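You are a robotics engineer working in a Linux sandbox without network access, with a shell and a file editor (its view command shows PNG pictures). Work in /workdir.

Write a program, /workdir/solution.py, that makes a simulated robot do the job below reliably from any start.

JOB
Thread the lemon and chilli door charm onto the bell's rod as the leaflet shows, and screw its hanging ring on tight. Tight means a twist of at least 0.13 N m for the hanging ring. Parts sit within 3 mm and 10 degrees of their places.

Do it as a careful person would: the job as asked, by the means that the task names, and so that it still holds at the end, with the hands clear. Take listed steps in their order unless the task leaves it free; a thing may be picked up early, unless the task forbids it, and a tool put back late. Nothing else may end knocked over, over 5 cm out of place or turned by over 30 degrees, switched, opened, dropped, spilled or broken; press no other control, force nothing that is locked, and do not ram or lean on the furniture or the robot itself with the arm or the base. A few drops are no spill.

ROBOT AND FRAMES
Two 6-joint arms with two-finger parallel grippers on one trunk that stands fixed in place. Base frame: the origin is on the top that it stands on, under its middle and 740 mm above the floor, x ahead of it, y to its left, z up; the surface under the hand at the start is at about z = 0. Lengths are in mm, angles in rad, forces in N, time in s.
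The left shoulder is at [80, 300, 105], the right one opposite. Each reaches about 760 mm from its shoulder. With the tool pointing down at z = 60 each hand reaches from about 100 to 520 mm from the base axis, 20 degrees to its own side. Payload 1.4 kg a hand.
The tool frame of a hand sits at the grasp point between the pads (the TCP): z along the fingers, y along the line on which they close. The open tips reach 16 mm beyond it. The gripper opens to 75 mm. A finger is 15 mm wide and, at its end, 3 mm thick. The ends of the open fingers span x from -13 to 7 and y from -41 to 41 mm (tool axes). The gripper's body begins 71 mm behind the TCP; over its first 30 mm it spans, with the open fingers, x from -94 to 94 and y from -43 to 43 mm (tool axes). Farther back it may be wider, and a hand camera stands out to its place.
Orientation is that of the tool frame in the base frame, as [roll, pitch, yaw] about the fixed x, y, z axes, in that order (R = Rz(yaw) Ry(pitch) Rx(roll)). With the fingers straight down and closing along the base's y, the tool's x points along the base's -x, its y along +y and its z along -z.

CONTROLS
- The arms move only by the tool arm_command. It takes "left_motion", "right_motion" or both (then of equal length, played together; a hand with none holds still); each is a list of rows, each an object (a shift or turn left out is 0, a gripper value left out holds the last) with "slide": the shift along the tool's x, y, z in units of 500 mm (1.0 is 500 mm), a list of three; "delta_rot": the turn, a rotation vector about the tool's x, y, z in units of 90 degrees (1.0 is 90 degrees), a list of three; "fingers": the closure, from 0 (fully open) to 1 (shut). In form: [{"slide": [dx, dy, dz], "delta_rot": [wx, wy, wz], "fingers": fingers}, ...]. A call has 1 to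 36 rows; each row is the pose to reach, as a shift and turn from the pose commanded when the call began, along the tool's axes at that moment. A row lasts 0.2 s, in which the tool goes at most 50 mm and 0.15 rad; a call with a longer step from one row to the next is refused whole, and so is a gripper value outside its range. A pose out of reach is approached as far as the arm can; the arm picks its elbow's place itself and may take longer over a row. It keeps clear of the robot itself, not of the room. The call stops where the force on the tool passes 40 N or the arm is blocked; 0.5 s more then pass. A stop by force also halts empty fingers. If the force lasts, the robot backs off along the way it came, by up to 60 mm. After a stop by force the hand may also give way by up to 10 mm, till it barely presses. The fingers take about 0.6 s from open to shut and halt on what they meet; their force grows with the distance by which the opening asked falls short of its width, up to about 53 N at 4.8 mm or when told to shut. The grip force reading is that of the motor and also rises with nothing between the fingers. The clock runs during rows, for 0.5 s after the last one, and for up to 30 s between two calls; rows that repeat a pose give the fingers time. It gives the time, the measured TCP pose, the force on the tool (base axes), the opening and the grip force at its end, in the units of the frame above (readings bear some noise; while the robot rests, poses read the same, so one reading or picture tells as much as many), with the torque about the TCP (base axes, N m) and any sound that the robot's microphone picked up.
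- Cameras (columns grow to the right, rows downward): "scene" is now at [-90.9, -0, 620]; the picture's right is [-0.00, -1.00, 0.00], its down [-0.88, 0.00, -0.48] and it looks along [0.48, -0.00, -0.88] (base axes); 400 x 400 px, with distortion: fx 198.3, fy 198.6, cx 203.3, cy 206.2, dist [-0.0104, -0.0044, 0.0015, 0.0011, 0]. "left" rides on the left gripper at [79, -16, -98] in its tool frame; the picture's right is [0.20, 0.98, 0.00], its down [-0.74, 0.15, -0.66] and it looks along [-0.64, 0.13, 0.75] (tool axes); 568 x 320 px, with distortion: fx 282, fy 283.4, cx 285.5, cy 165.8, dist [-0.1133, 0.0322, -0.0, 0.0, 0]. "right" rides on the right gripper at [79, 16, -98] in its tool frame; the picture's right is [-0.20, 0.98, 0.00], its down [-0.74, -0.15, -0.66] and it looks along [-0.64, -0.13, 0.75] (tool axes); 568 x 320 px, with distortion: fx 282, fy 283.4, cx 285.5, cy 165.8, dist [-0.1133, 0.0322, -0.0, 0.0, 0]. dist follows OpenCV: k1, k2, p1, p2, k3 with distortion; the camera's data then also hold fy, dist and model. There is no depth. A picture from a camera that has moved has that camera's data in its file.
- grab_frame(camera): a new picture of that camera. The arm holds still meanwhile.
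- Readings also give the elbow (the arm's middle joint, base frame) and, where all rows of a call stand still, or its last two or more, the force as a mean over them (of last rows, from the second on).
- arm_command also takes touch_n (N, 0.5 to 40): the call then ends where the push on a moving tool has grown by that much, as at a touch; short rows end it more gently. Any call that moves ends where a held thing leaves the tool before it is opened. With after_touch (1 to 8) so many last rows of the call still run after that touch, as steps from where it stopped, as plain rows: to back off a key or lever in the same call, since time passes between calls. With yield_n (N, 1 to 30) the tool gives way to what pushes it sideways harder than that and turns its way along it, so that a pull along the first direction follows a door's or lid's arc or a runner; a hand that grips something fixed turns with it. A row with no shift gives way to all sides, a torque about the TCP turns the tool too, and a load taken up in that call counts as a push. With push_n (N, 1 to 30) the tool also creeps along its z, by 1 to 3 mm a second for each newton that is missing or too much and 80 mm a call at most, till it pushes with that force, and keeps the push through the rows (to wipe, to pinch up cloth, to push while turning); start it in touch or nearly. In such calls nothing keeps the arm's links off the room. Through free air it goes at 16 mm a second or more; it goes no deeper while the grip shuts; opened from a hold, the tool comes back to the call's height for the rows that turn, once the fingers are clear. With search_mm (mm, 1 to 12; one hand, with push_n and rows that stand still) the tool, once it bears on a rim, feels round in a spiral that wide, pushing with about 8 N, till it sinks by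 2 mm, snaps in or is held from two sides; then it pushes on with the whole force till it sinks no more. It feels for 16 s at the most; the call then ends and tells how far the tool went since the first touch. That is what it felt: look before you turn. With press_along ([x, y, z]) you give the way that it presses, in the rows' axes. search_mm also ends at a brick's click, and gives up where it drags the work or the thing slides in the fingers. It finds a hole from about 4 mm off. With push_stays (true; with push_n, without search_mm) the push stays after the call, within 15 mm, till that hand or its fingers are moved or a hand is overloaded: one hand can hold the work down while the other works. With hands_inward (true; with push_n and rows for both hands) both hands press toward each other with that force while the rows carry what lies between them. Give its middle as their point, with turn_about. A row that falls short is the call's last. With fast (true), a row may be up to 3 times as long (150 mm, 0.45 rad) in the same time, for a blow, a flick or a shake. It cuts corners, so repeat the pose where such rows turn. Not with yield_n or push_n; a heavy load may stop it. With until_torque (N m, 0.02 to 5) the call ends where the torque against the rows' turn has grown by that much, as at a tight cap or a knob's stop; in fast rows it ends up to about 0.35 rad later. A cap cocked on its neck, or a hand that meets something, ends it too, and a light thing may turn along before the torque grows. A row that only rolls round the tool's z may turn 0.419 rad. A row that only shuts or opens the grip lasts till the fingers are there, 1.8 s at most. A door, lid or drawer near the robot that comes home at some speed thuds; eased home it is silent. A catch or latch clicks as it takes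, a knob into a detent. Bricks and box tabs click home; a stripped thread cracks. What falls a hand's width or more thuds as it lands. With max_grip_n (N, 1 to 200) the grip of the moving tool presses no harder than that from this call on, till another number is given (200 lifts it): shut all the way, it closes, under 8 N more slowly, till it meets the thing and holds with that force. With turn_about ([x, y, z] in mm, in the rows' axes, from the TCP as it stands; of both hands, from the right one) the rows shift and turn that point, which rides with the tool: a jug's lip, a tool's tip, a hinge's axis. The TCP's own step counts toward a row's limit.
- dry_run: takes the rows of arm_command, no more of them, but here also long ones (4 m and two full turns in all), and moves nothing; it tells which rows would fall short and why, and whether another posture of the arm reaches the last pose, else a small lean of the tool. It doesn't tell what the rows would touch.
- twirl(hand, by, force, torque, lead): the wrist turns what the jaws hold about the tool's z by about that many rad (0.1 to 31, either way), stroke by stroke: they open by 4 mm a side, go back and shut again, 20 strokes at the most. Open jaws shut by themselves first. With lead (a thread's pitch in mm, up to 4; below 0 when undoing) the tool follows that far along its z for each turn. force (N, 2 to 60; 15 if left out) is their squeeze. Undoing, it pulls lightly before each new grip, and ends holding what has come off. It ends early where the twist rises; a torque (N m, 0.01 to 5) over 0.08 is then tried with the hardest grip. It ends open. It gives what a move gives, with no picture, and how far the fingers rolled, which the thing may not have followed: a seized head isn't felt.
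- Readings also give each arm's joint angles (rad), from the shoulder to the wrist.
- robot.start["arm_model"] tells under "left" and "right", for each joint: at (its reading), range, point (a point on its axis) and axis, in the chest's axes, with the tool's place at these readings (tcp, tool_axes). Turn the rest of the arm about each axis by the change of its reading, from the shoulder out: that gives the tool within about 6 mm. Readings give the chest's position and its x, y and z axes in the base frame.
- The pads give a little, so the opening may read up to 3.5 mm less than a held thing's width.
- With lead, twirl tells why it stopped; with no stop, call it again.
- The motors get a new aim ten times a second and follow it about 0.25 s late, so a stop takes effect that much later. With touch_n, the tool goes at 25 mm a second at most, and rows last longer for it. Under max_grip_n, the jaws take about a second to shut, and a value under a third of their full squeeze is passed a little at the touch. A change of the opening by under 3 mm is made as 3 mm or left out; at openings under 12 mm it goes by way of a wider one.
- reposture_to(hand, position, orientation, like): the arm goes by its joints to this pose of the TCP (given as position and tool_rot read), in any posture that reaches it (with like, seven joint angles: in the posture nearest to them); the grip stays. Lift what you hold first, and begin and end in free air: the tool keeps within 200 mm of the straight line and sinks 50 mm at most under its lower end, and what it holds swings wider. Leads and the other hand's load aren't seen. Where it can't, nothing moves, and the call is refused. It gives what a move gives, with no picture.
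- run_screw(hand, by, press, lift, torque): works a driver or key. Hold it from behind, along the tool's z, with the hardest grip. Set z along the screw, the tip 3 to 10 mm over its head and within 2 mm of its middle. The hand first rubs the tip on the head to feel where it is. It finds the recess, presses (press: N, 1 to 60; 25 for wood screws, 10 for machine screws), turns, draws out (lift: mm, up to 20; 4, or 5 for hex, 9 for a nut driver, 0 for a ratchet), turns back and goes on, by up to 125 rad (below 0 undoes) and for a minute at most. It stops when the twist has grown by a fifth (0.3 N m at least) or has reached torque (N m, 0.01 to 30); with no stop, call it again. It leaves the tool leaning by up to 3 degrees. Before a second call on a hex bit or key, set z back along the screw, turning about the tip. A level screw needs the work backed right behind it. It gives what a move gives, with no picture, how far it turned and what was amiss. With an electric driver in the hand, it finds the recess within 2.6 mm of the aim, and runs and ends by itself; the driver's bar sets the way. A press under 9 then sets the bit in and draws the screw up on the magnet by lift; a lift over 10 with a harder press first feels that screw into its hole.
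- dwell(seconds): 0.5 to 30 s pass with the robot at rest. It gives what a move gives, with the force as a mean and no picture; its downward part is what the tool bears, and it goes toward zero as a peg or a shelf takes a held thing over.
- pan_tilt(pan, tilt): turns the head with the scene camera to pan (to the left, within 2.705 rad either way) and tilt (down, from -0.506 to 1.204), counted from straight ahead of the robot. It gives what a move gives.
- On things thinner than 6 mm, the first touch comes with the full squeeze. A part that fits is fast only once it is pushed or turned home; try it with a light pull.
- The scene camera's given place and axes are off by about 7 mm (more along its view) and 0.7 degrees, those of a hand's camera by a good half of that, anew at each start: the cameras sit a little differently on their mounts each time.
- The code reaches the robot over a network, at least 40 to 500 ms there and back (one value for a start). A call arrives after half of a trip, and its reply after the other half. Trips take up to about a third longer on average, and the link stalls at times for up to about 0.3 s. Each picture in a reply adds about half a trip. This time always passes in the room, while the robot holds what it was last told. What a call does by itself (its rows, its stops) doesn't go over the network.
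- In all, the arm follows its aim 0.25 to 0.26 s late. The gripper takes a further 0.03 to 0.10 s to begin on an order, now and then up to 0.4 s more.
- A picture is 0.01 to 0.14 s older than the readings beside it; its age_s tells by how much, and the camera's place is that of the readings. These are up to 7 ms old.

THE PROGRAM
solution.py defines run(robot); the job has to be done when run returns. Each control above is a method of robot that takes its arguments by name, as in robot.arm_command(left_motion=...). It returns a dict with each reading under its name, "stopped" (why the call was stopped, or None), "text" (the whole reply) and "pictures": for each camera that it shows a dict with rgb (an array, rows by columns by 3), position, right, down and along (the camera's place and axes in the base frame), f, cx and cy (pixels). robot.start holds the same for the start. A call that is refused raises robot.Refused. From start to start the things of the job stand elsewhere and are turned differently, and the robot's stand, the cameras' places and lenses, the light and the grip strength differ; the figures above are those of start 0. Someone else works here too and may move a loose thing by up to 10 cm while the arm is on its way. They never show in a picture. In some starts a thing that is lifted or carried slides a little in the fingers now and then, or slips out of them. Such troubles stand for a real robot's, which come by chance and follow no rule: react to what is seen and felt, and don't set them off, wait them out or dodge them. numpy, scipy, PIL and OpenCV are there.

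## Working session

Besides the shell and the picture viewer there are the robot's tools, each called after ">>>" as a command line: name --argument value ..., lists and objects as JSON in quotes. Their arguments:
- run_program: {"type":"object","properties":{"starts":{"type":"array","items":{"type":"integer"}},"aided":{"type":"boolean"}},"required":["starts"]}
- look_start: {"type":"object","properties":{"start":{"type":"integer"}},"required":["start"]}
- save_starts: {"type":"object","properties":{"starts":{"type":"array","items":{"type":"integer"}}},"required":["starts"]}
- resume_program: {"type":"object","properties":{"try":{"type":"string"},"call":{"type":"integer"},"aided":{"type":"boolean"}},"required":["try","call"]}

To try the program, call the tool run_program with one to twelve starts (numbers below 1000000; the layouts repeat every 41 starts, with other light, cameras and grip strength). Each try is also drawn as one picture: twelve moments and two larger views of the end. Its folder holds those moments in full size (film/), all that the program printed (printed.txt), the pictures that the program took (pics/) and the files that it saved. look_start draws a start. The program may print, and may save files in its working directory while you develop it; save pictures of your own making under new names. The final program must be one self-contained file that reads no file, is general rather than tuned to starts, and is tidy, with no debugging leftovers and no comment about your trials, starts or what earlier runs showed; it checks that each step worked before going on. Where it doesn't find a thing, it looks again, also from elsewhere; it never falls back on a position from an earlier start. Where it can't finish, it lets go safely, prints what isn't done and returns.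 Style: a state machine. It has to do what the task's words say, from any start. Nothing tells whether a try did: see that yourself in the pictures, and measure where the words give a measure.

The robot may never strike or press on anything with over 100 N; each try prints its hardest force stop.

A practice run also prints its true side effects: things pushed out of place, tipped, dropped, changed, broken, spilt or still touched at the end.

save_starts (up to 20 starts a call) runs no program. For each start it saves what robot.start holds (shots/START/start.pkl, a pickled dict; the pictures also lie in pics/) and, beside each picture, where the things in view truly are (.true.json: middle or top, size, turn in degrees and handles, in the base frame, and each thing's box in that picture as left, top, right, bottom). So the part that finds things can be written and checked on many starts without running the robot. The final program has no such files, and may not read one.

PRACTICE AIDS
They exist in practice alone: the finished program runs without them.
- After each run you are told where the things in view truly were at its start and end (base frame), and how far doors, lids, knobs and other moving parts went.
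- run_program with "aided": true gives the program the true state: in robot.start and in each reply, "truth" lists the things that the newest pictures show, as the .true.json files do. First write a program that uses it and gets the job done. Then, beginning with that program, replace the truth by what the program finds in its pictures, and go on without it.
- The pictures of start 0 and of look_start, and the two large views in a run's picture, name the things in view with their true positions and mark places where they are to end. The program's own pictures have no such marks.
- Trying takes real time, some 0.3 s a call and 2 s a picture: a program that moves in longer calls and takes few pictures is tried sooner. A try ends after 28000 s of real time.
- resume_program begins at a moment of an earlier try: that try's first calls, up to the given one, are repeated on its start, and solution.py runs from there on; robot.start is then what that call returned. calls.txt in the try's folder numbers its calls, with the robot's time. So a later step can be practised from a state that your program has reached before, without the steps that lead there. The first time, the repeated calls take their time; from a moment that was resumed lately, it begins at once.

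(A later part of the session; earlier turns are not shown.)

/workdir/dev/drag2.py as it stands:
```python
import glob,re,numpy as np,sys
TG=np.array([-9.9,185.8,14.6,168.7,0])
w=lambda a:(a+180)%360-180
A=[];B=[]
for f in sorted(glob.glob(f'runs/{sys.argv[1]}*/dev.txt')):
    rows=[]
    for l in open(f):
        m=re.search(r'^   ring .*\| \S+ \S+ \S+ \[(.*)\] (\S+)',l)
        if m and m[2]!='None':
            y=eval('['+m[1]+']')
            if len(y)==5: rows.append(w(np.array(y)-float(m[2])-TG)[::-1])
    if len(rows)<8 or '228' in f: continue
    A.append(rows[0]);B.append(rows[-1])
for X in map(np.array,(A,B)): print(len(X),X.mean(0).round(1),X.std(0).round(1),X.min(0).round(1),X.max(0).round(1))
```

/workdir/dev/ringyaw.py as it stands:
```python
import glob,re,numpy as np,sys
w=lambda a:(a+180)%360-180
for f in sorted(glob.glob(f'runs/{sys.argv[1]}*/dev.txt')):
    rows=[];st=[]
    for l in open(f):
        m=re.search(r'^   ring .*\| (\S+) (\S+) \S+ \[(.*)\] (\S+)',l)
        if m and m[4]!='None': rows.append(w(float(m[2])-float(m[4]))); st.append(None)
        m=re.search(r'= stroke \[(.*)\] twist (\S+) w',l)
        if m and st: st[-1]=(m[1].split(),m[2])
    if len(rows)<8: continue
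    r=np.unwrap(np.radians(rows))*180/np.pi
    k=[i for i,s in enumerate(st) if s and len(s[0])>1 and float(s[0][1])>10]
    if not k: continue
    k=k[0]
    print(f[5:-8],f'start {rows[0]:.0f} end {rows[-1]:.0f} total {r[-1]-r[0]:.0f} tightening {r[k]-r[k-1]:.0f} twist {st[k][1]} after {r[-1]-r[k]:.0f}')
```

>>> run_program --starts '[553,558,561,562,563,564,565,566,567,568,577,581]' --aided true

```text
start 553: the program ran to its end; ended at 1571 s after 768 calls; force stops 0; side effects: none; picture: runs/067_start553/film.png
truly, at the start (base frame, mm): resin lemon middle [348.0, 326.0, 35.0], turned -137.0 degrees; resin chilli middle [246.0, -83.0, 11.0], turned 86.0 degrees; resin chilli middle [371.0, -59.0, 11.0], turned -95.0 degrees; resin chilli middle [170.0, -95.0, 7.0], turned -112.0 degrees; resin chilli middle [328.0, -59.0, 11.0], turned -86.0 degrees; resin chilli middle [410.0, -61.0, 11.0], turned 94.0 degrees; hanging ring middle [285.0, 426.0, 9.0], turned 124.0 degrees; lemon board middle [281.0, 328.0, 12.0], turned -87.0 degrees; bell rod middle [286.0, 140.0, 114.0], turned -90.0 degrees; threading block middle [286.0, 140.0, 14.0], turned -90.0 degrees; charm leaflet middle [572.0, 162.0, 133.0], turned -88.0 degrees; chilli tray middle [326.0, -60.0, 6.0], turned -90.0 degrees
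truly, at the end (base frame, mm): resin lemon middle [287.0, 141.0, 101.0], turned -172.0 degrees; resin chilli middle [290.0, 138.0, 161.0], turned -75.0 degrees; resin chilli middle [285.0, 144.0, 175.0], turned 96.0 degrees; resin chilli middle [289.0, 137.0, 133.0], turned -88.0 degrees; resin chilli middle [286.0, 145.0, 147.0], turned 80.0 degrees; resin chilli middle [288.0, 137.0, 189.0], turned -102.0 degrees; hanging ring middle [287.0, 141.0, 217.0], turned -23.0 degrees; lemon board middle [281.0, 328.0, 12.0], turned -87.0 degrees; bell rod middle [287.0, 141.0, 114.0], turned -90.0 degrees; threading block middle [286.0, 140.0, 14.0], turned -90.0 degrees
The charm is threaded and its ring is tight.
calls 768 t 1570.9 real 1634 cpu 94

start 558: the program ran to its end; ended at 1485 s after 682 calls; force stops 0; side effects: none; picture: runs/067_start558/film.png
truly, at the start (base frame, mm): coal bead middle [251.0, 313.0, 18.0], turned -84.0 degrees; resin lemon middle [311.0, 314.0, 35.0], turned -120.0 degrees; resin chilli middle [242.0, -158.0, 11.0], turned -84.0 degrees; resin chilli middle [371.0, -159.0, 11.0], turned -95.0 degrees; resin chilli middle [177.0, -186.0, 7.0], turned -81.0 degrees; resin chilli middle [328.0, -159.0, 11.0], turned -86.0 degrees; resin chilli middle [410.0, -161.0, 11.0], turned 94.0 degrees; hanging ring middle [315.0, 180.0, 16.0], turned 56.0 degrees; lemon board middle [298.0, 235.0, 12.0], turned -84.0 degrees; chilli tray middle [326.0, -160.0, 6.0], turned -90.0 degrees; bell rod middle [286.0, 40.0, 114.0], turned -90.0 degrees; threading block middle [286.0, 40.0, 14.0], turned -90.0 degrees; charm leaflet middle [578.0, 14.0, 133.0], turned -89.0 degrees
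truly, at the end (base frame, mm): coal bead middle [288.0, 40.0, 68.0], turned -83.0 degrees; resin lemon middle [287.0, 41.0, 101.0], turned 102.0 degrees; resin chilli middle [289.0, 37.0, 133.0], turned -89.0 degrees; resin chilli middle [285.0, 45.0, 175.0], turned 96.0 degrees; resin chilli middle [288.0, 37.0, 189.0], turned -99.0 degrees; resin chilli middle [286.0, 45.0, 147.0], turned 80.0 degrees; resin chilli middle [290.0, 38.0, 161.0], turned -75.0 degrees; hanging ring middle [287.0, 40.0, 217.0], turned -89.0 degrees; lemon board middle [298.0, 235.0, 12.0], turned -84.0 degrees; chilli tray middle [326.0, -160.0, 6.0], turned -90.0 degrees
The charm is threaded and its ring is tight.
calls 682 t 1484.7 real 1575 cpu 79

start 561: the program ran to its end; ended at 1631 s after 688 calls; force stops 0; side effects: none; picture: runs/067_start561/film.png
truly, at the start (base frame, mm): coal bead middle [178.0, 182.0, 10.0], turned 0.0 degrees; resin lemon middle [375.0, 107.0, 22.0], turned 173.0 degrees; resin chilli middle [242.0, -158.0, 11.0], turned -84.0 degrees; resin chilli middle [371.0, -159.0, 11.0], turned -95.0 degrees; resin chilli middle [281.0, -161.0, 11.0], turned 86.0 degrees; resin chilli middle [328.0, -159.0, 11.0], turned -86.0 degrees; resin chilli middle [410.0, -161.0, 11.0], turned 94.0 degrees; hanging ring middle [271.0, 191.0, 16.0], turned -126.0 degrees; lemon board middle [296.0, 240.0, 12.0], turned -90.0 degrees; chilli tray middle [326.0, -160.0, 6.0], turned -90.0 degrees; charm leaflet middle [583.0, 174.0, 133.0], turned -93.0 degrees; bell rod middle [286.0, 40.0, 114.0], turned -90.0 degrees; threading block middle [286.0, 40.0, 14.0], turned -90.0 degrees
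truly, at the end (base frame, mm): resin lemon middle [287.0, 41.0, 101.0], turned 25.0 degrees; resin chilli middle [290.0, 38.0, 161.0], turned -77.0 degrees; resin chilli middle [285.0, 44.0, 175.0], turned 93.0 degrees; resin chilli middle [288.0, 37.0, 189.0], turned -100.0 degrees; resin chilli middle [286.0, 45.0, 147.0], turned 78.0 degrees; resin chilli middle [289.0, 37.0, 133.0], turned -92.0 degrees; hanging ring middle [287.0, 41.0, 217.0], turned -82.0 degrees; lemon board middle [296.0, 240.0, 12.0], turned -90.0 degrees; chilli tray middle [326.0, -160.0, 6.0], turned -90.0 degrees
The charm is threaded and its ring is tight.
calls 688 t 1630.6 real 1653 cpu 70

start 562: the program ran to its end; ended at 1509 s after 724 calls; force stops 0; side effects: none; picture: runs/067_start562/film.png
truly, at the start (base frame, mm): coal bead middle [202.0, 332.0, 11.0], turned 56.0 degrees; resin lemon middle [259.0, 154.0, 35.0], turned -29.0 degrees; resin chilli middle [170.0, -188.0, 7.0], turned 96.0 degrees; resin chilli middle [371.0, -159.0, 11.0], turned -95.0 degrees; resin chilli middle [281.0, -161.0, 11.0], turned 86.0 degrees; resin chilli middle [328.0, -159.0, 11.0], turned -86.0 degrees; resin chilli middle [410.0, -161.0, 11.0], turned 94.0 degrees; hanging ring middle [337.0, 277.0, 16.0], turned 134.0 degrees; lemon board middle [285.0, 237.0, 12.0], turned -92.0 degrees; chilli tray middle [326.0, -160.0, 6.0], turned -90.0 degrees; bell rod middle [286.0, 40.0, 114.0], turned -90.0 degrees; threading block middle [286.0, 40.0, 14.0], turned -90.0 degrees; charm leaflet middle [598.0, -5.0, 133.0], turned -89.0 degrees
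truly, at the end (base frame, mm): resin lemon middle [286.0, 41.0, 101.0], turned -163.0 degrees; resin chilli middle [289.0, 38.0, 161.0], turned -77.0 degrees; resin chilli middle [285.0, 45.0, 147.0], turned 79.0 degrees; resin chilli middle [288.0, 37.0, 133.0], turned -90.0 degrees; resin chilli middle [284.0, 44.0, 175.0], turned 95.0 degrees; resin chilli middle [288.0, 37.0, 189.0], turned -99.0 degrees; hanging ring middle [287.0, 41.0, 217.0], turned -98.0 degrees; lemon board middle [285.0, 237.0, 12.0], turned -92.0 degrees; chilli tray middle [326.0, -160.0, 6.0], turned -90.0 degrees
The charm is threaded and its ring is tight.
calls 724 t 1508.6 real 1568 cpu 69

start 563: the program ran to its end; ended at 1676 s after 744 calls; force stops 0; side effects: none; picture: runs/067_start563/film.png
truly, at the start (base frame, mm): coal bead middle [377.0, 173.0, 18.0], turned 165.0 degrees; resin lemon middle [306.0, 187.0, 35.0], turned 10.0 degrees; resin chilli middle [265.0, -225.0, 11.0], turned 70.0 degrees; resin chilli middle [371.0, -209.0, 11.0], turned -95.0 degrees; resin chilli middle [166.0, -184.0, 7.0], turned 120.0 degrees; resin chilli middle [328.0, -209.0, 11.0], turned -86.0 degrees; resin chilli middle [410.0, -211.0, 11.0], turned 94.0 degrees; hanging ring middle [261.0, 113.0, 11.0], turned 138.0 degrees; chilli tray middle [326.0, -210.0, 6.0], turned -90.0 degrees; lemon board middle [287.0, 213.0, 12.0], turned -76.0 degrees; charm leaflet middle [586.0, -72.0, 133.0], turned -95.0 degrees; bell rod middle [286.0, -10.0, 114.0], turned -90.0 degrees; threading block middle [286.0, -10.0, 14.0], turned -90.0 degrees
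truly, at the end (base frame, mm): resin lemon middle [287.0, -9.0, 101.0], turned -41.0 degrees; resin chilli middle [289.0, -13.0, 133.0], turned -90.0 degrees; resin chilli middle [285.0, -5.0, 175.0], turned 96.0 degrees; resin chilli middle [289.0, -12.0, 161.0], turned -76.0 degrees; resin chilli middle [286.0, -5.0, 147.0], turned 80.0 degrees; resin chilli middle [288.0, -13.0, 189.0], turned -100.0 degrees; hanging ring middle [287.0, -10.0, 217.0], turned -98.0 degrees; lemon board middle [287.0, 213.0, 12.0], turned -76.0 degrees; chilli tray middle [326.0, -210.0, 6.0], turned -90.0 degrees
The charm is threaded and its ring is tight.
calls 744 t 1675.7 real 1729 cpu 80

start 564: the program ran to its end; ended at 1615 s after 751 calls; force stops 0; side effects: none; picture: runs/067_start564/film.png
truly, at the start (base frame, mm): coal bead middle [372.0, 374.0, 8.0], turned 74.0 degrees; resin lemon middle [294.0, 257.0, 35.0], turned 45.0 degrees; resin chilli middle [172.0, -181.0, 7.0], turned -82.0 degrees; resin chilli middle [371.0, -159.0, 11.0], turned -95.0 degrees; resin chilli middle [281.0, -161.0, 11.0], turned 86.0 degrees; resin chilli middle [328.0, -159.0, 11.0], turned -86.0 degrees; resin chilli middle [410.0, -161.0, 11.0], turned 94.0 degrees; hanging ring middle [290.0, 146.0, 8.0], turned 97.0 degrees; lemon board middle [296.0, 240.0, 12.0], turned -90.0 degrees; chilli tray middle [326.0, -160.0, 6.0], turned -90.0 degrees; charm leaflet middle [566.0, 85.0, 133.0], turned -88.0 degrees; bell rod middle [286.0, 40.0, 114.0], turned -90.0 degrees; threading block middle [286.0, 40.0, 14.0], turned -90.0 degrees
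truly, at the end (base frame, mm): coal bead middle [286.0, 41.0, 68.0], turned -64.0 degrees; resin lemon middle [287.0, 40.0, 101.0], turned -78.0 degrees; resin chilli middle [289.0, 37.0, 133.0], turned -88.0 degrees; resin chilli middle [285.0, 44.0, 175.0], turned 97.0 degrees; resin chilli middle [290.0, 37.0, 161.0], turned -73.0 degrees; resin chilli middle [286.0, 44.0, 147.0], turned 82.0 degrees; resin chilli middle [288.0, 37.0, 189.0], turned -96.0 degrees; hanging ring middle [287.0, 41.0, 217.0], turned -93.0 degrees; lemon board middle [296.0, 240.0, 12.0], turned -90.0 degrees; chilli tray middle [326.0, -160.0, 6.0], turned -90.0 degrees
The charm is threaded and its ring is tight.
calls 751 t 1615.0 real 1704 cpu 77

start 565: the program ran to its end; ended at 1540 s after 711 calls; force stops 0; side effects: none; picture: runs/067_start565/film.png
truly, at the start (base frame, mm): resin lemon middle [347.0, 472.0, 22.0], turned 4.0 degrees; resin chilli middle [117.0, -141.0, 7.0], turned 107.0 degrees; resin chilli middle [321.0, -109.0, 11.0], turned -95.0 degrees; resin chilli middle [214.0, -238.0, 7.0], turned 179.0 degrees; resin chilli middle [278.0, -109.0, 11.0], turned -86.0 degrees; resin chilli middle [360.0, -111.0, 11.0], turned 94.0 degrees; hanging ring middle [224.0, 203.0, 15.0], turned -60.0 degrees; lemon board middle [269.0, 283.0, 12.0], turned -92.0 degrees; charm leaflet middle [546.0, 107.0, 133.0], turned -92.0 degrees; chilli tray middle [276.0, -110.0, 6.0], turned -90.0 degrees; bell rod middle [236.0, 90.0, 114.0], turned -90.0 degrees; threading block middle [236.0, 90.0, 14.0], turned -90.0 degrees
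truly, at the end (base frame, mm): resin lemon middle [237.0, 90.0, 101.0], turned -75.0 degrees; resin chilli middle [240.0, 87.0, 161.0], turned -75.0 degrees; resin chilli middle [236.0, 94.0, 147.0], turned 80.0 degrees; resin chilli middle [239.0, 86.0, 133.0], turned -89.0 degrees; resin chilli middle [235.0, 94.0, 175.0], turned 96.0 degrees; resin chilli middle [238.0, 86.0, 189.0], turned -100.0 degrees; hanging ring middle [237.0, 90.0, 217.0], turned -87.0 degrees; lemon board middle [269.0, 284.0, 12.0], turned -92.0 degrees; chilli tray middle [277.0, -110.0, 6.0], turned -90.0 degrees; bell rod middle [237.0, 90.0, 114.0], turned -92.0 degrees; threading block middle [236.0, 90.0, 14.0], turned -90.0 degrees
The charm is threaded and its ring is tight.
calls 711 t 1539.6 real 1597 cpu 84

start 566: the program ran to its end; ended at 1431 s after 677 calls; force stops 0; side effects: none; picture: runs/067_start566/film.png
truly, at the start (base frame, mm): coal bead middle [231.0, 184.0, 18.0], turned -44.0 degrees; resin lemon middle [288.0, 288.0, 35.0], turned 100.0 degrees; resin chilli middle [242.0, -158.0, 11.0], turned -84.0 degrees; resin chilli middle [371.0, -159.0, 11.0], turned -95.0 degrees; resin chilli middle [281.0, -161.0, 11.0], turned 86.0 degrees; resin chilli middle [328.0, -159.0, 11.0], turned -86.0 degrees; resin chilli middle [410.0, -161.0, 11.0], turned 94.0 degrees; hanging ring middle [308.0, 183.0, 16.0], turned -143.0 degrees; lemon board middle [295.0, 252.0, 12.0], turned -83.0 degrees; chilli tray middle [326.0, -160.0, 6.0], turned -90.0 degrees; charm leaflet middle [564.0, 85.0, 133.0], turned -89.0 degrees; bell rod middle [286.0, 40.0, 114.0], turned -90.0 degrees; threading block middle [286.0, 40.0, 14.0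], turned -90.0 degrees
truly, at the end (base frame, mm): resin lemon middle [287.0, 42.0, 101.0], turned 14.0 degrees; resin chilli middle [289.0, 38.0, 133.0], turned -89.0 degrees; resin chilli middle [285.0, 45.0, 175.0], turned 96.0 degrees; resin chilli middle [290.0, 38.0, 161.0], turned -75.0 degrees; resin chilli middle [286.0, 45.0, 147.0], turned 80.0 degrees; resin chilli middle [288.0, 37.0, 189.0], turned -99.0 degrees; hanging ring middle [286.0, 41.0, 217.0], turned -69.0 degrees; lemon board middle [295.0, 252.0, 12.0], turned -83.0 degrees; chilli tray middle [326.0, -160.0, 6.0], turned -90.0 degrees
The charm is threaded and its ring is tight.
calls 677 t 1431.4 real 1536 cpu 67

start 567: the program ran to its end; ended at 1684 s after 714 calls; force stops 0; side effects: none; picture: runs/067_start567/film.png
truly, at the start (base frame, mm): coal bead middle [286.0, 182.0, 18.0], turned 107.0 degrees; resin lemon middle [295.0, 259.0, 35.0], turned 126.0 degrees; resin chilli middle [194.0, -242.0, 7.0], turned 107.0 degrees; resin chilli middle [371.0, -159.0, 11.0], turned -95.0 degrees; resin chilli middle [281.0, -161.0, 11.0], turned 86.0 degrees; resin chilli middle [328.0, -159.0, 11.0], turned -86.0 degrees; resin chilli middle [410.0, -161.0, 11.0], turned 94.0 degrees; hanging ring middle [242.0, 187.0, 16.0], turned -19.0 degrees; lemon board middle [296.0, 240.0, 12.0], turned -90.0 degrees; chilli tray middle [326.0, -160.0, 6.0], turned -90.0 degrees; charm leaflet middle [591.0, 134.0, 133.0], turned -86.0 degrees; bell rod middle [286.0, 40.0, 114.0], turned -90.0 degrees; threading block middle [286.0, 40.0, 14.0], turned -90.0 degrees
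truly, at the end (base frame, mm): coal bead middle [287.0, 40.0, 68.0], turned 18.0 degrees; resin lemon middle [287.0, 40.0, 101.0], turned 38.0 degrees; resin chilli middle [288.0, 35.0, 189.0], turned -102.0 degrees; resin chilli middle [285.0, 43.0, 175.0], turned 97.0 degrees; resin chilli middle [290.0, 37.0, 161.0], turned -75.0 degrees; resin chilli middle [286.0, 44.0, 147.0], turned 82.0 degrees; resin chilli middle [289.0, 36.0, 133.0], turned -88.0 degrees; hanging ring middle [287.0, 39.0, 217.0], turned -42.0 degrees; lemon board middle [296.0, 240.0, 12.0], turned -90.0 degrees; chilli tray middle [327.0, -160.0, 6.0], turned -90.0 degrees
The charm is threaded and its ring is tight.
calls 714 t 1683.8 real 1728 cpu 78

start 568: the program ran to its end; ended at 1415 s after 680 calls; force stops 0; side effects: none; picture: runs/067_start568/film.png
truly, at the start (base frame, mm): coal bead middle [323.0, 131.0, 18.0], turned -1.0 degrees; resin lemon middle [285.0, 215.0, 35.0], turned -86.0 degrees; resin chilli middle [120.0, -203.0, 7.0], turned -72.0 degrees; resin chilli middle [321.0, -209.0, 11.0], turned -95.0 degrees; resin chilli middle [181.0, -244.0, 11.0], turned -82.0 degrees; resin chilli middle [278.0, -209.0, 11.0], turned -86.0 degrees; resin chilli middle [360.0, -211.0, 11.0], turned 94.0 degrees; hanging ring middle [212.0, 245.0, 16.0], turned -44.0 degrees; chilli tray middle [276.0, -210.0, 6.0], turned -90.0 degrees; lemon board middle [253.0, 172.0, 12.0], turned -86.0 degrees; charm leaflet middle [543.0, 70.0, 133.0], turned -92.0 degrees; bell rod middle [236.0, -10.0, 114.0], turned -90.0 degrees; threading block middle [236.0, -10.0, 14.0], turned -90.0 degrees
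truly, at the end (base frame, mm): coal bead middle [236.0, -10.0, 68.0], turned -55.0 degrees; resin lemon middle [236.0, -10.0, 101.0], turned -88.0 degrees; resin chilli middle [237.0, -14.0, 189.0], turned -100.0 degrees; resin chilli middle [234.0, -7.0, 175.0], turned 97.0 degrees; resin chilli middle [239.0, -14.0, 161.0], turned -74.0 degrees; resin chilli middle [235.0, -7.0, 147.0], turned 81.0 degrees; resin chilli middle [238.0, -14.0, 133.0], turned -90.0 degrees; hanging ring middle [236.0, -11.0, 217.0], turned -92.0 degrees; chilli tray middle [277.0, -210.0, 6.0], turned -90.0 degrees; lemon board middle [253.0, 173.0, 12.0], turned -86.0 degrees
The charm is threaded and its ring is tight.
calls 680 t 1414.9 real 1492 cpu 75

start 577: the program ran to its end; ended at 1774 s after 725 calls; force stops 0; side effects: none; picture: runs/067_start577/film.png
truly, at the start (base frame, mm): coal bead middle [32.0, 125.0, 18.0], turned 58.0 degrees; resin lemon middle [158.0, 153.0, 35.0], turned 145.0 degrees; resin chilli middle [306.0, -270.0, 7.0], turned -52.0 degrees; resin chilli middle [445.0, -133.0, 11.0], turned -50.0 degrees; resin chilli middle [384.0, -198.0, 11.0], turned 131.0 degrees; resin chilli middle [415.0, -163.0, 11.0], turned -41.0 degrees; resin chilli middle [475.0, -107.0, 11.0], turned 139.0 degrees; hanging ring middle [122.0, 43.0, 16.0], turned -15.0 degrees; chilli tray middle [414.0, -165.0, 6.0], turned -45.0 degrees; charm leaflet middle [508.0, 118.0, 133.0], turned -40.0 degrees; bell rod middle [245.0, -52.0, 114.0], turned -45.0 degrees; threading block middle [245.0, -52.0, 14.0], turned -45.0 degrees; lemon board middle [110.0, 96.0, 12.0], turned -45.0 degrees
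truly, at the end (base frame, mm): coal bead middle [245.0, -54.0, 68.0], turned 8.0 degrees; resin lemon middle [245.0, -53.0, 101.0], turned 35.0 degrees; resin chilli middle [249.0, -53.0, 161.0], turned -31.0 degrees; resin chilli middle [241.0, -51.0, 147.0], turned 123.0 degrees; resin chilli middle [249.0, -54.0, 133.0], turned -44.0 degrees; resin chilli middle [241.0, -52.0, 175.0], turned 140.0 degrees; resin chilli middle [248.0, -55.0, 189.0], turned -53.0 degrees; hanging ring middle [245.0, -53.0, 217.0], turned -50.0 degrees; chilli tray middle [414.0, -165.0, 6.0], turned -45.0 degrees
The charm is threaded and its ring is tight.
calls 725 t 1773.9 real 1765 cpu 85

start 581: the program ran to its end; ended at 1807 s after 741 calls; force stops 0; side effects: none; picture: runs/067_start581/film.png
truly, at the start (base frame, mm): coal bead middle [264.0, 326.0, 18.0], turned 103.0 degrees; resin lemon middle [292.0, 421.0, 35.0], turned 61.0 degrees; resin chilli middle [242.0, -58.0, 11.0], turned -84.0 degrees; resin chilli middle [371.0, -59.0, 11.0], turned -95.0 degrees; resin chilli middle [281.0, -61.0, 11.0], turned 86.0 degrees; resin chilli middle [328.0, -59.0, 11.0], turned -86.0 degrees; resin chilli middle [410.0, -61.0, 11.0], turned 94.0 degrees; hanging ring middle [213.0, 300.0, 13.0], turned -50.0 degrees; lemon board middle [296.0, 340.0, 12.0], turned -90.0 degrees; bell rod middle [286.0, 140.0, 114.0], turned -90.0 degrees; threading block middle [286.0, 140.0, 14.0], turned -90.0 degrees; chilli tray middle [326.0, -60.0, 6.0], turned -90.0 degrees; charm leaflet middle [566.0, 79.0, 133.0], turned -90.0 degrees
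truly, at the end (base frame, mm): coal bead middle [286.0, 141.0, 68.0], turned -22.0 degrees; resin lemon middle [286.0, 142.0, 101.0], turned 86.0 degrees; resin chilli middle [288.0, 138.0, 133.0], turned -91.0 degrees; resin chilli middle [285.0, 145.0, 147.0], turned 78.0 degrees; resin chilli middle [289.0, 138.0, 161.0], turned -77.0 degrees; resin chilli middle [284.0, 145.0, 175.0], turned 94.0 degrees; resin chilli middle [287.0, 137.0, 189.0], turned -100.0 degrees; hanging ring middle [286.0, 141.0, 217.0], turned 144.0 degrees; lemon board middle [297.0, 340.0, 12.0], turned -90.0 degrees; bell rod middle [286.0, 141.0, 114.0], turned -92.0 degrees; threading block middle [286.0, 140.0, 14.0], turned -90.0 degrees
The charm is threaded and its ring is tight.
calls 741 t 1807.0 real 1797 cpu 83
```

```bash
cd /workdir; python dev/drag2.py 067; python dev/ringyaw.py 067; for d in runs/067_*; do echo "== $d"; grep -E "^[A-Z_]+:|HEARD|INJECT" $d/dev.txt | cut -c1-130; sed -n '/ tighten /,$p' $d/dev.txt | grep -E "stack|review" | cut -c1-100; grep -E "line_up" $d/dev.txt | tail -1; done
```

```text
12 [1.7 2.6 2.  2.  4.6] [1.4 0.7 0.8 0.6 0.6] [-1.   1.3  0.4  1.2  3.9] [4.  4.3 3.4 3.2 5.9]
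12 [0.8 1.3 0.2 0.  0.5] [1.3 1.  1.  0.9 1.9] [-2.  -0.7 -1.6 -0.8 -3.1] [3.  3.3 2.4 2.2 1.9]
067_start553 start 166 end 67 total -1539 tightening -58 twist 0.35 after 0
067_start558 start 106 end 2 total -1544 tightening -80 twist 0.37 after -31
067_start561 start 105 end 10 total -1535 tightening -50 twist 0.37 after -1
067_start562 start 99 end -7 total -1546 tightening -65 twist 0.69 after 0
067_start563 start 105 end -9 total -1554 tightening -86 twist 0.5 after -27
067_start564 start 105 end -5 total -1550 tightening -64 twist 0.45 after -1
067_start565 start 106 end 5 total -1541 tightening -61 twist 0.39 after 1
067_start566 start 131 end 21 total -1550 tightening -62 twist 0.62 after 1
067_start567 start 149 end 47 total -1542 tightening -69 twist 0.45 after 0
067_start568 start 102 end -4 total -1546 tightening -58 twist 0.31 after -1
067_start577 start 105 end -5 total -1550 tightening -59 twist 0.42 after 0
067_start581 start -18 end -124 total -1546 tightening -68 twist 0.45 after -1
== runs/067_start553
PICK: the red chilli is not where it lay
FIND: the hanging ring could not be measured
   stack [5, 6, 3, 2, 1] [0.67, 0.71, 0.64, 0.66, 0.74] true [7, 6, 4, 4, 3] ring [287.0, 140.0, 217
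 1523 #739 review [13s cpu 1] 
   stack [1, 2, 0, -1, -3] [0.65, 0.68, 0.62, 0.63, 0.71] true [3, 2, 1, 1, -1] ring [287.0, 141.0, 
 1561 #766 review [14s cpu 1] 
 1072 #443 line_up [27s cpu 1] az-18 t102 r-41 depth 17
== runs/067_start558
PICK: the fingers met something on their way to the green chilli
   stack [1, 2, 0, 1, 1] [0.73, 0.86, 0.71, 0.82, 0.73] true [1, 2, 1, 0, 1] ring [287.0, 40.0, 217.
 1479 #681 review [15s cpu 1] 
 1017 #389 line_up [25s cpu 1] az-79 t85 r-0 depth 17
== runs/067_start561
   stack [-3, -1, -3, -4, 1] [0.66, 0.76, 0.79, 0.7, 0.83] true [-2, 0, -1, -3, 0] ring [287.0, 41.0
 1624 #687 review [17s cpu 1] 
 1101 #394 line_up [24s cpu 1] az-79 t86 r-0 depth 17
== runs/067_start562
PICK: the fingers did not close on the red chilli
PICK: the left arm was stopped: stopped in row 9 (left hand): the held thing left the tool; the commanded pose is now the measured
FIND: the hanging ring could not be measured
   stack [0, 0, -1, -1, 1] [0.68, 0.76, 0.79, 0.72, 0.84] true [0, 1, -1, -1, 1] ring [287.0, 41.0, 
 1502 #723 review [14s cpu 1] 
 1052 #429 line_up [31s cpu 1] az-75 t99 r2 depth 17
== runs/067_start563
PICK: the right arm was stopped: stopped in row 10 (right hand): the held thing left the tool; the commanded pose is now the measu
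FIND: the hanging ring could not be measured
   stack [0, 1, -1, 0, 0] [0.62, 0.85, 0.75, 0.78, 0.77] true [1, 2, 0, 1, 1] ring [287.0, -10.0, 21
 1669 #743 review [15s cpu 1] 
 1184 #451 line_up [34s cpu 1] az-92 t80 r1 depth 17
== runs/067_start564
LINE_UP: the left arm was stopped: stopped in row 4 (left hand): the held thing left the tool; the commanded pose is now the measu
FIND: the hanging ring could not be measured
THREAD: a straight move is out of the left arm's reach
   INJECT facing 7
   stack [6, 7, 6, 4, 8] [0.67, 0.77, 0.76, 0.71, 0.85] true [6, 7, 7, 5, 7] ring [286.0, 41.0, 217.
 1569 #723 review [14s cpu 1] 
   stack [2, 2, 2, 1, 4] [0.68, 0.74, 0.74, 0.66, 0.81] true [2, 4, 3, 1, 4] ring [287.0, 41.0, 217.
 1609 #750 review [14s cpu 1] 
 1113 #430 line_up [22s cpu 1] az-71 t91 r2 depth 17
== runs/067_start565
   stack [1, 2, 1, 0, -1] [0.7, 0.77, 0.7, 0.69, 0.82] true [1, 2, 1, 0, 0] ring [237.0, 90.0, 217.0
 1531 #709 review [16s cpu 1] 
 1072 #414 line_up [24s cpu 1] az-73 t88 r2 depth 17
== runs/067_start566
   stack [1, 1, 1, 0, 2] [0.68, 0.75, 0.71, 0.76, 0.84] true [2, 2, 1, 1, 2] ring [286.0, 41.0, 217.
 1423 #675 review [15s cpu 1] 
  950 #381 line_up [26s cpu 1] az-46 t99 r0 depth 17
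== runs/067_start567
PICK: the coal bead is not where it lay
   stack [6, 7, 4, 5, 2] [0.68, 0.87, 0.81, 0.79, 0.8] true [6, 7, 5, 6, 2] ring [287.0, 40.0, 217.0
 1628 #686 review [17s cpu 1] 
   stack [2, 3, 0, 2, -2] [0.73, 0.87, 0.73, 0.78, 0.71] true [3, 4, 1, 2, -1] ring [287.0, 39.0, 21
 1677 #713 review [17s cpu 1] 
 1102 #392 line_up [29s cpu 1] az-36 t111 r-1 depth 17
== runs/067_start568
PICK: the green chilli is not where it lay
   INJECT facing 7
   stack [9, 11, 11, 10, 9] [0.63, 0.77, 0.51, 0.74, 0.68] true [9, 12, 11, 11, 10] ring [236.0, -10
 1368 #652 review [15s cpu 1] 
   stack [0, 3, 2, 2, 0] [0.73, 0.79, 0.59, 0.68, 0.68] true [1, 3, 2, 2, 1] ring [236.0, -11.0, 217
 1409 #679 review [14s cpu 1] 
  921 #360 line_up [25s cpu 1] az-73 t101 r2 depth 17
== runs/067_start577
PICK: the coal bead is not where it lay
   INJECT facing 7
   stack [5, 4, 4, 4, 7] [0.73, 0.82, 0.75, 0.8, 0.83] true [6, 6, 6, 4, 7] ring [245.0, -53.0, 217.
 1720 #697 review [16s cpu 1] 
   stack [0, -2, 0, -3, 2] [0.73, 0.81, 0.7, 0.78, 0.84] true [1, 0, 0, -1, 2] ring [245.0, -53.0, 2
 1769 #724 review [16s cpu 1] 
 1194 #403 line_up [29s cpu 1] az-30 t90 r0 depth 17
== runs/067_start581
PICK: the red chilli is not where it lay
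PICK: the left arm was stopped: stopped in row 8 (left hand): the held thing left the tool; the commanded pose is now the measured
   INJECT facing -7
   stack [-6, -5, -5, -8, -6] [0.65, 0.85, 0.66, 0.73, 0.73] true [-6, -5, -6, -8, -6] ring [286.0, 
 1752 #713 review [17s cpu 1] 
   stack [-1, 0, -2, -3, 0] [0.68, 0.81, 0.6, 0.77, 0.76] true [-1, 0, -1, -2, 0] ring [286.0, 141.0
 1800 #740 review [17s cpu 1] 
 1208 #421 line_up [30s cpu 0] az-18 t89 r-3 depth 17
```

```bash
cd /workdir && grep -n "THREAD: a straight" runs/*/dev.txt | head; n=$(grep -n "THREAD: a straight" runs/067_start564/dev.txt | cut -d: -f1); sed -n "$((n-22)),$((n+14))p" runs/067_start564/dev.txt | cut -c1-190; grep -n -A135 "    def post_watcher" dev/S.py | cut -d- -f2- | cut -c1-110
```

```text
runs/067_start564/dev.txt:94:THREAD: a straight move is out of the left arm's reach
  836 #326 pick [18s cpu 0] 
  836 #327 check_grasp [0s cpu 0] w 41.6 hangi [279. 172.  67.] err [-1.6 -2.2 -1.4] tilt 88/87 yaw 180
  850 #332 lay_down [14s cpu 1] 
  876 #340 find [26s cpu 2] hangi [143.  -3.   6.] err [-1.5 -0.5 -0. ] tilt 100/100 yaw 0 0.94 left az13 t-0 r-0 w30+16
  905 #349 pick [29s cpu 1] 
  905 #350 check_grasp [0s cpu 0] w 28.3 hangi [141.  -3.  66.] err [-2.5 -1.4  0.6] tilt 101/100 yaw 179
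  907 #351 line_up FAILED l w2.2 F[ 0.9 -2.1  0.9] q[1.13 0.13 1.79 1.02 1.57 1.27] 
LINE_UP: the left arm was stopped: stopped in row 4 (left hand): the held thing left the tool; the commanded pose is now the measured one
   grasp support hanging ring 0.0
  924 #357 recover [17s cpu 0] 
  940 #362 find FAILED 
FIND: the hanging ring could not be measured
  940 #362 recover [0s cpu 0] 
  954 #366 find [14s cpu 2] hangi [118. -64.   6.] err [-1.   0.2 -0.4] tilt 98/100 yaw 1 0.93 left az-152 t11 r-2 w30+16
  983 #375 pick [30s cpu 0] 
  983 #376 check_grasp [0s cpu 0] w 26.9 hangi [123. -63.  66.] err [-0.6 -0.6  0.8] tilt 99/100 yaw -180
   sight 0.75 0.75 [85. 67.] [14. 16.] miss [ 3.2 -1.6  5.3] lean [ 2.6 -3.7] tip [285.3  39.7 210.2]
   sight 0.72 0.82 [81. 62.] [24. 16.] miss [ 0.6 -0.1  8.4] lean [-1.  -1.5] tip [285.2  39.8 210.3]
   sight 0.72 0.81 [82. 64.] [23. 16.] miss [0.8 0.2 8.9] lean [-0.8 -0.6] tip [285.2  40.  210.3]
   sight 0.73 0.82 [81. 67.] [24. 16.] miss [-0.1  0.4  8.2] lean [-0.4 -0.2] tip [285.3  40.3 210.3]
 1013 #393 line_up [30s cpu 1] az-49 t116 r-24 depth 17
 1013 #393 thread FAILED 
THREAD: a straight move is out of the left arm's reach
 1014 #394 recover [1s cpu 0] 
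 1014 #395 check_grasp [0s cpu 0] w 26.7 hangi [285.  40. 240.] err [-0.9 -0.6  2.7] tilt 1/3 yaw -178
 1014 #395 line_up [0s cpu 0] 
 1037 #402 lay_down [23s cpu 0] 
 1059 #408 find [22s cpu 1] hangi [153. -80.   6.] err [-1.9 -0.3 -0. ] tilt 100/100 yaw 0 0.88 left az2 t-10 r-0 w30+16
 1091 #418 pick [32s cpu 1] 
 1091 #419 check_grasp [0s cpu 0] w 28.3 hangi [159. -83.  66.] err [-1.6 -0.3  1.3] tilt 102/100 yaw -180
   sight 0.71 0.88 [109.  62.] [29. 16.] miss [ 0.2 -1.  14.1] lean [3.6 1.6] tip [284.8  38.7 207.9]
   sight 0.77 0.82 [119.  67.] [24. 16.] miss [-0.3  0.3  6.6] lean [-0.9 -0.2] tip [285.2  38.8 208.2]
 1113 #430 line_up [22s cpu 1] az-71 t91 r2 depth 17
 1118 #434 thread [5s cpu 0] 
 1128 #437 check [10s cpu 0] hangi [286.  39. 220.] err [ 0.3 -1.2 -0.8] tilt 0/0 yaw -0 0.98 z 205.6 yaw 104.6 rod [286.0, 40.0, 114.0] y-90.0 t0
   stack [2, 1, 2, 1, 4] [0.74, 0.82, 0.66, 0.73, 0.7] true [1, 3, 3, 1, 4] ring [286.0, 40.0, 221.0] y15.0 t0
 1143 #443 straighten [14s cpu 1] 
2220:    def post_watcher(self, arm, tools):
        """Put the other hand's camera where it sees the rod's top across the own camera's view."""
        rig, watcher = self.rig, self.room.other(arm)
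        tip = mapped(self.room.rod, ROD_TOP * Z)
        rig.set_opening(watcher, FULL_OPENING)
        q = rig.viewpoints(watcher, tip, (175, 250), (35, 70), (10, 22), 22, 4000)
        sight = tip - place(watcher.tool(q) @ watcher.lens)
        own = heading(tip - place(tools[0] @ arm.lens))
        points = np.vstack([mapped(tools[0] @ arm.grasp, arm.load.kind.shapes[0].corners[::7]),
                            np.linspace(tip, tip - 20 * Z, 20)])
        merit = (np.abs(np.sin(heading(sight) - own)) - norm(sight) / 400
                 - 1.5 * np.abs(unit(sight)[:, 2] + 0.12)
                 + 3 * rig.would_show(watcher, q, points).mean(axis=1))
        post = rig.first_free(watcher, q, merit, np.vstack([arm.q, arm.solve(tools)]))
        if post is None:
            raise Setback("there is no place from which to watch the rod")
        rig.travel(watcher, post)

    def sight_on_rod(self, arm, doubt):
        """Fit the held part and the rod in both hands' pictures, relative to the holding hand.

        The doubt is the spread of the rod's known place.
        """
        self.check_load(arm)
        room, watcher = self.room, self.room.other(arm)
        own, side = self.rig.look(arm).pin(), self.rig.look(watcher)
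        side.spread, hidden = np.repeat([2, 0.4 * DEG], 3), side.hidden
        hand = [mapped(arm.tool(), piece) for piece in hand_pieces(arm.width)]
        part = self.held_body(arm)
        step = STEPS[len(room.threaded)]
        rod = Body(rod_shapes(min(step.seat - step.kind.half + 8, ROD_TOP - 9)), room.rod,
                   (doubt, doubt, doubt, 0.03 * DEG, 0.03 * DEG, 1e-4))
        for margin, reaches in ((6, (9, 7, 5, 4)), (2, (3, 2, 2))):
            side.hidden = hidden | side.cover(hand, margin)
            side.pose = fit([part, rod], [own, side], reaches)[1]
        if part.support < 0.45 or rod.support < 0.4:
            raise Setback(f"the {arm.load.kind.name} and the rod don't show as expected")
        arm.grasp, room.rod = inverse(arm.tool()) @ part.pose, rod.pose
        return part.pose

    def over_rod(self, arm, top):
        """The tool's pose that holds the part upright over the rod, turned as in top."""
        spot = mapped(self.room.rod, (ROD_TOP + TIP_GAP + arm.load.kind.half) * Z)
        return pose(axes(top), spot) @ inverse(arm.grasp)

    def line_up(self, arm, descent):
        """Bring the part's hole right over the rod's tip."""
        rig, kind = self.rig, arm.load.kind
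        tool = self.over_rod(arm, descent.top)
        # A chilli first waits beside the rod, where it does not hide it.
        asides = np.outer([-24, 24], descent.top[:3, 1]) if kind in CHILLIES else [4 * Z]
        q = arm.solve(shifted(tool, np.vstack([asides, 0 * Z])))
        rig.travel(arm, q[np.argmax(np.minimum(arm.leeway(q), LEEWAY))])
        self.measure_grasp(arm)
        self.post_watcher(arm, shifted(tool, np.linspace(0, -descent.depth, 3)[:, None] * Z))
        self.sight_on_rod(arm, 2.5)
        for gain in (1, 1, 0.7, 0.6, 0.5, 0.5, 0.5):
            step = gain * step_between(arm.tool(), self.over_rod(arm, descent.top))
            arrived = rig.glide(arm, nudged(rig.aimed_at(arm), step), mm=8, shake=0.9)
            if not arrived or norm(place(arm.aim - arm.read)) > MOST_LAG:
                raise Setback(f"the {arm.name} hand is held back over the rod")
            held = self.sight_on_rod(arm, 0.6)
            miss = mapped(held, -kind.half * Z) - mapped(self.room.rod, ROD_TOP * Z)
            upright = angle_between(held[:3, 2], Z) < 2.5 * DEG
            if upright and norm(miss[:2]) < (0.6 if kind is RING else 1.1):
                return
        if norm(miss[:2]) > 1.3:
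            raise Setback(f"the {kind.name} could not be lined up with the rod")

    def lower(self, arm, goal, wiggles=2):
        """Slide the held part down the rod.  Returns whether the hand got down to the goal."""
        for shake in [0.0] + wiggles * [np.array([1.8, 1.8, 0])]:
            if not self.rig.glide(arm, goal, mm=4, shake=shake):
                return False
            lag = place(arm.tool() - goal)
            if norm(lag[:2]) > MOST_LAG:
                raise Setback(f"the {arm.name} hand strays from its way down the rod")
            if lag[2] < 4:
                return True
        return False

    def thread(self, arm, descent):
        """Lower the lined-up part down the rod, and let go of it."""
        rig, part, lined_up = self.rig, arm.load, self.rig.aimed_at(arm)
        to_seat = (lined_up @ arm.grasp)[2, 3] - STEPS[len(self.room.threaded)].seat
        depth = min(descent.depth, to_seat - 1)
        for offset in PECKS:
            top = shifted(lined_up, axes(descent.top) @ offset)
            if offset.any():
                rig.glide(arm, top, shake=0.9)
            arm.way_out = [top]
            self.check_load(arm)
            if self.lower(arm, shifted(top, -min(depth, TIP_GAP + 8) * Z), 1):
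                break
            self.check_load(arm)
            rig.withdraw(arm)
        else:
            raise Setback(f"the {part.kind.name} did not go over the rod's tip")
        if depth > TIP_GAP + 8:
            self.lower(arm, shifted(top, -depth * Z))
        rig.set_opening(arm, arm.held_width + LET_GO + 1)
        self.hand_over_to_rod(arm)
        rig.withdraw(arm)

    def hand_over_to_rod(self, arm):
        """Note that the part which was held should now sit on the rod."""
        part, arm.load = arm.load, None
        yaw = self.room.yaw_of(arm.tool() @ arm.grasp)
        part.pose = self.room.on_rod(STEPS[len(self.room.threaded)].seat, yaw)
        self.room.threaded.append(part)

    def push_down(self, reach):
        """Take a part that is stuck on the rod, and slide it down."""
        rig, arm = self.rig, reach.arm
        above, taken, seated = reach.way
        rig.park(self.room.other(arm))
        rig.set_opening(arm, reach.opening)
        rig.travel(arm, arm.solve(above))
        arm.way_out = [above]
        if not self.lower(arm, taken, 0):
            raise Setback(f"the {arm.name} hand was stopped on its way down")
        rig.grip(arm)
        try:
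            self.lower(arm, seated)
        finally:
            rig.set_opening(arm, reach.opening)
        rig.withdraw(arm)

    def nudge(self, arm, way):
        """Push a threaded chilli round; the way's last two poses lead off it."""
        rig = self.rig
        rig.park(self.room.other(arm))
        rig.grip(arm)
        rig.travel(arm, arm.solve(way[0]))
        arm.way_out = [way[1], way[0]]
        if not (rig.glide(arm, way[1], mm=6, shake=0.9) and rig.glide(arm, *way[2:-2], mm=3)):
```

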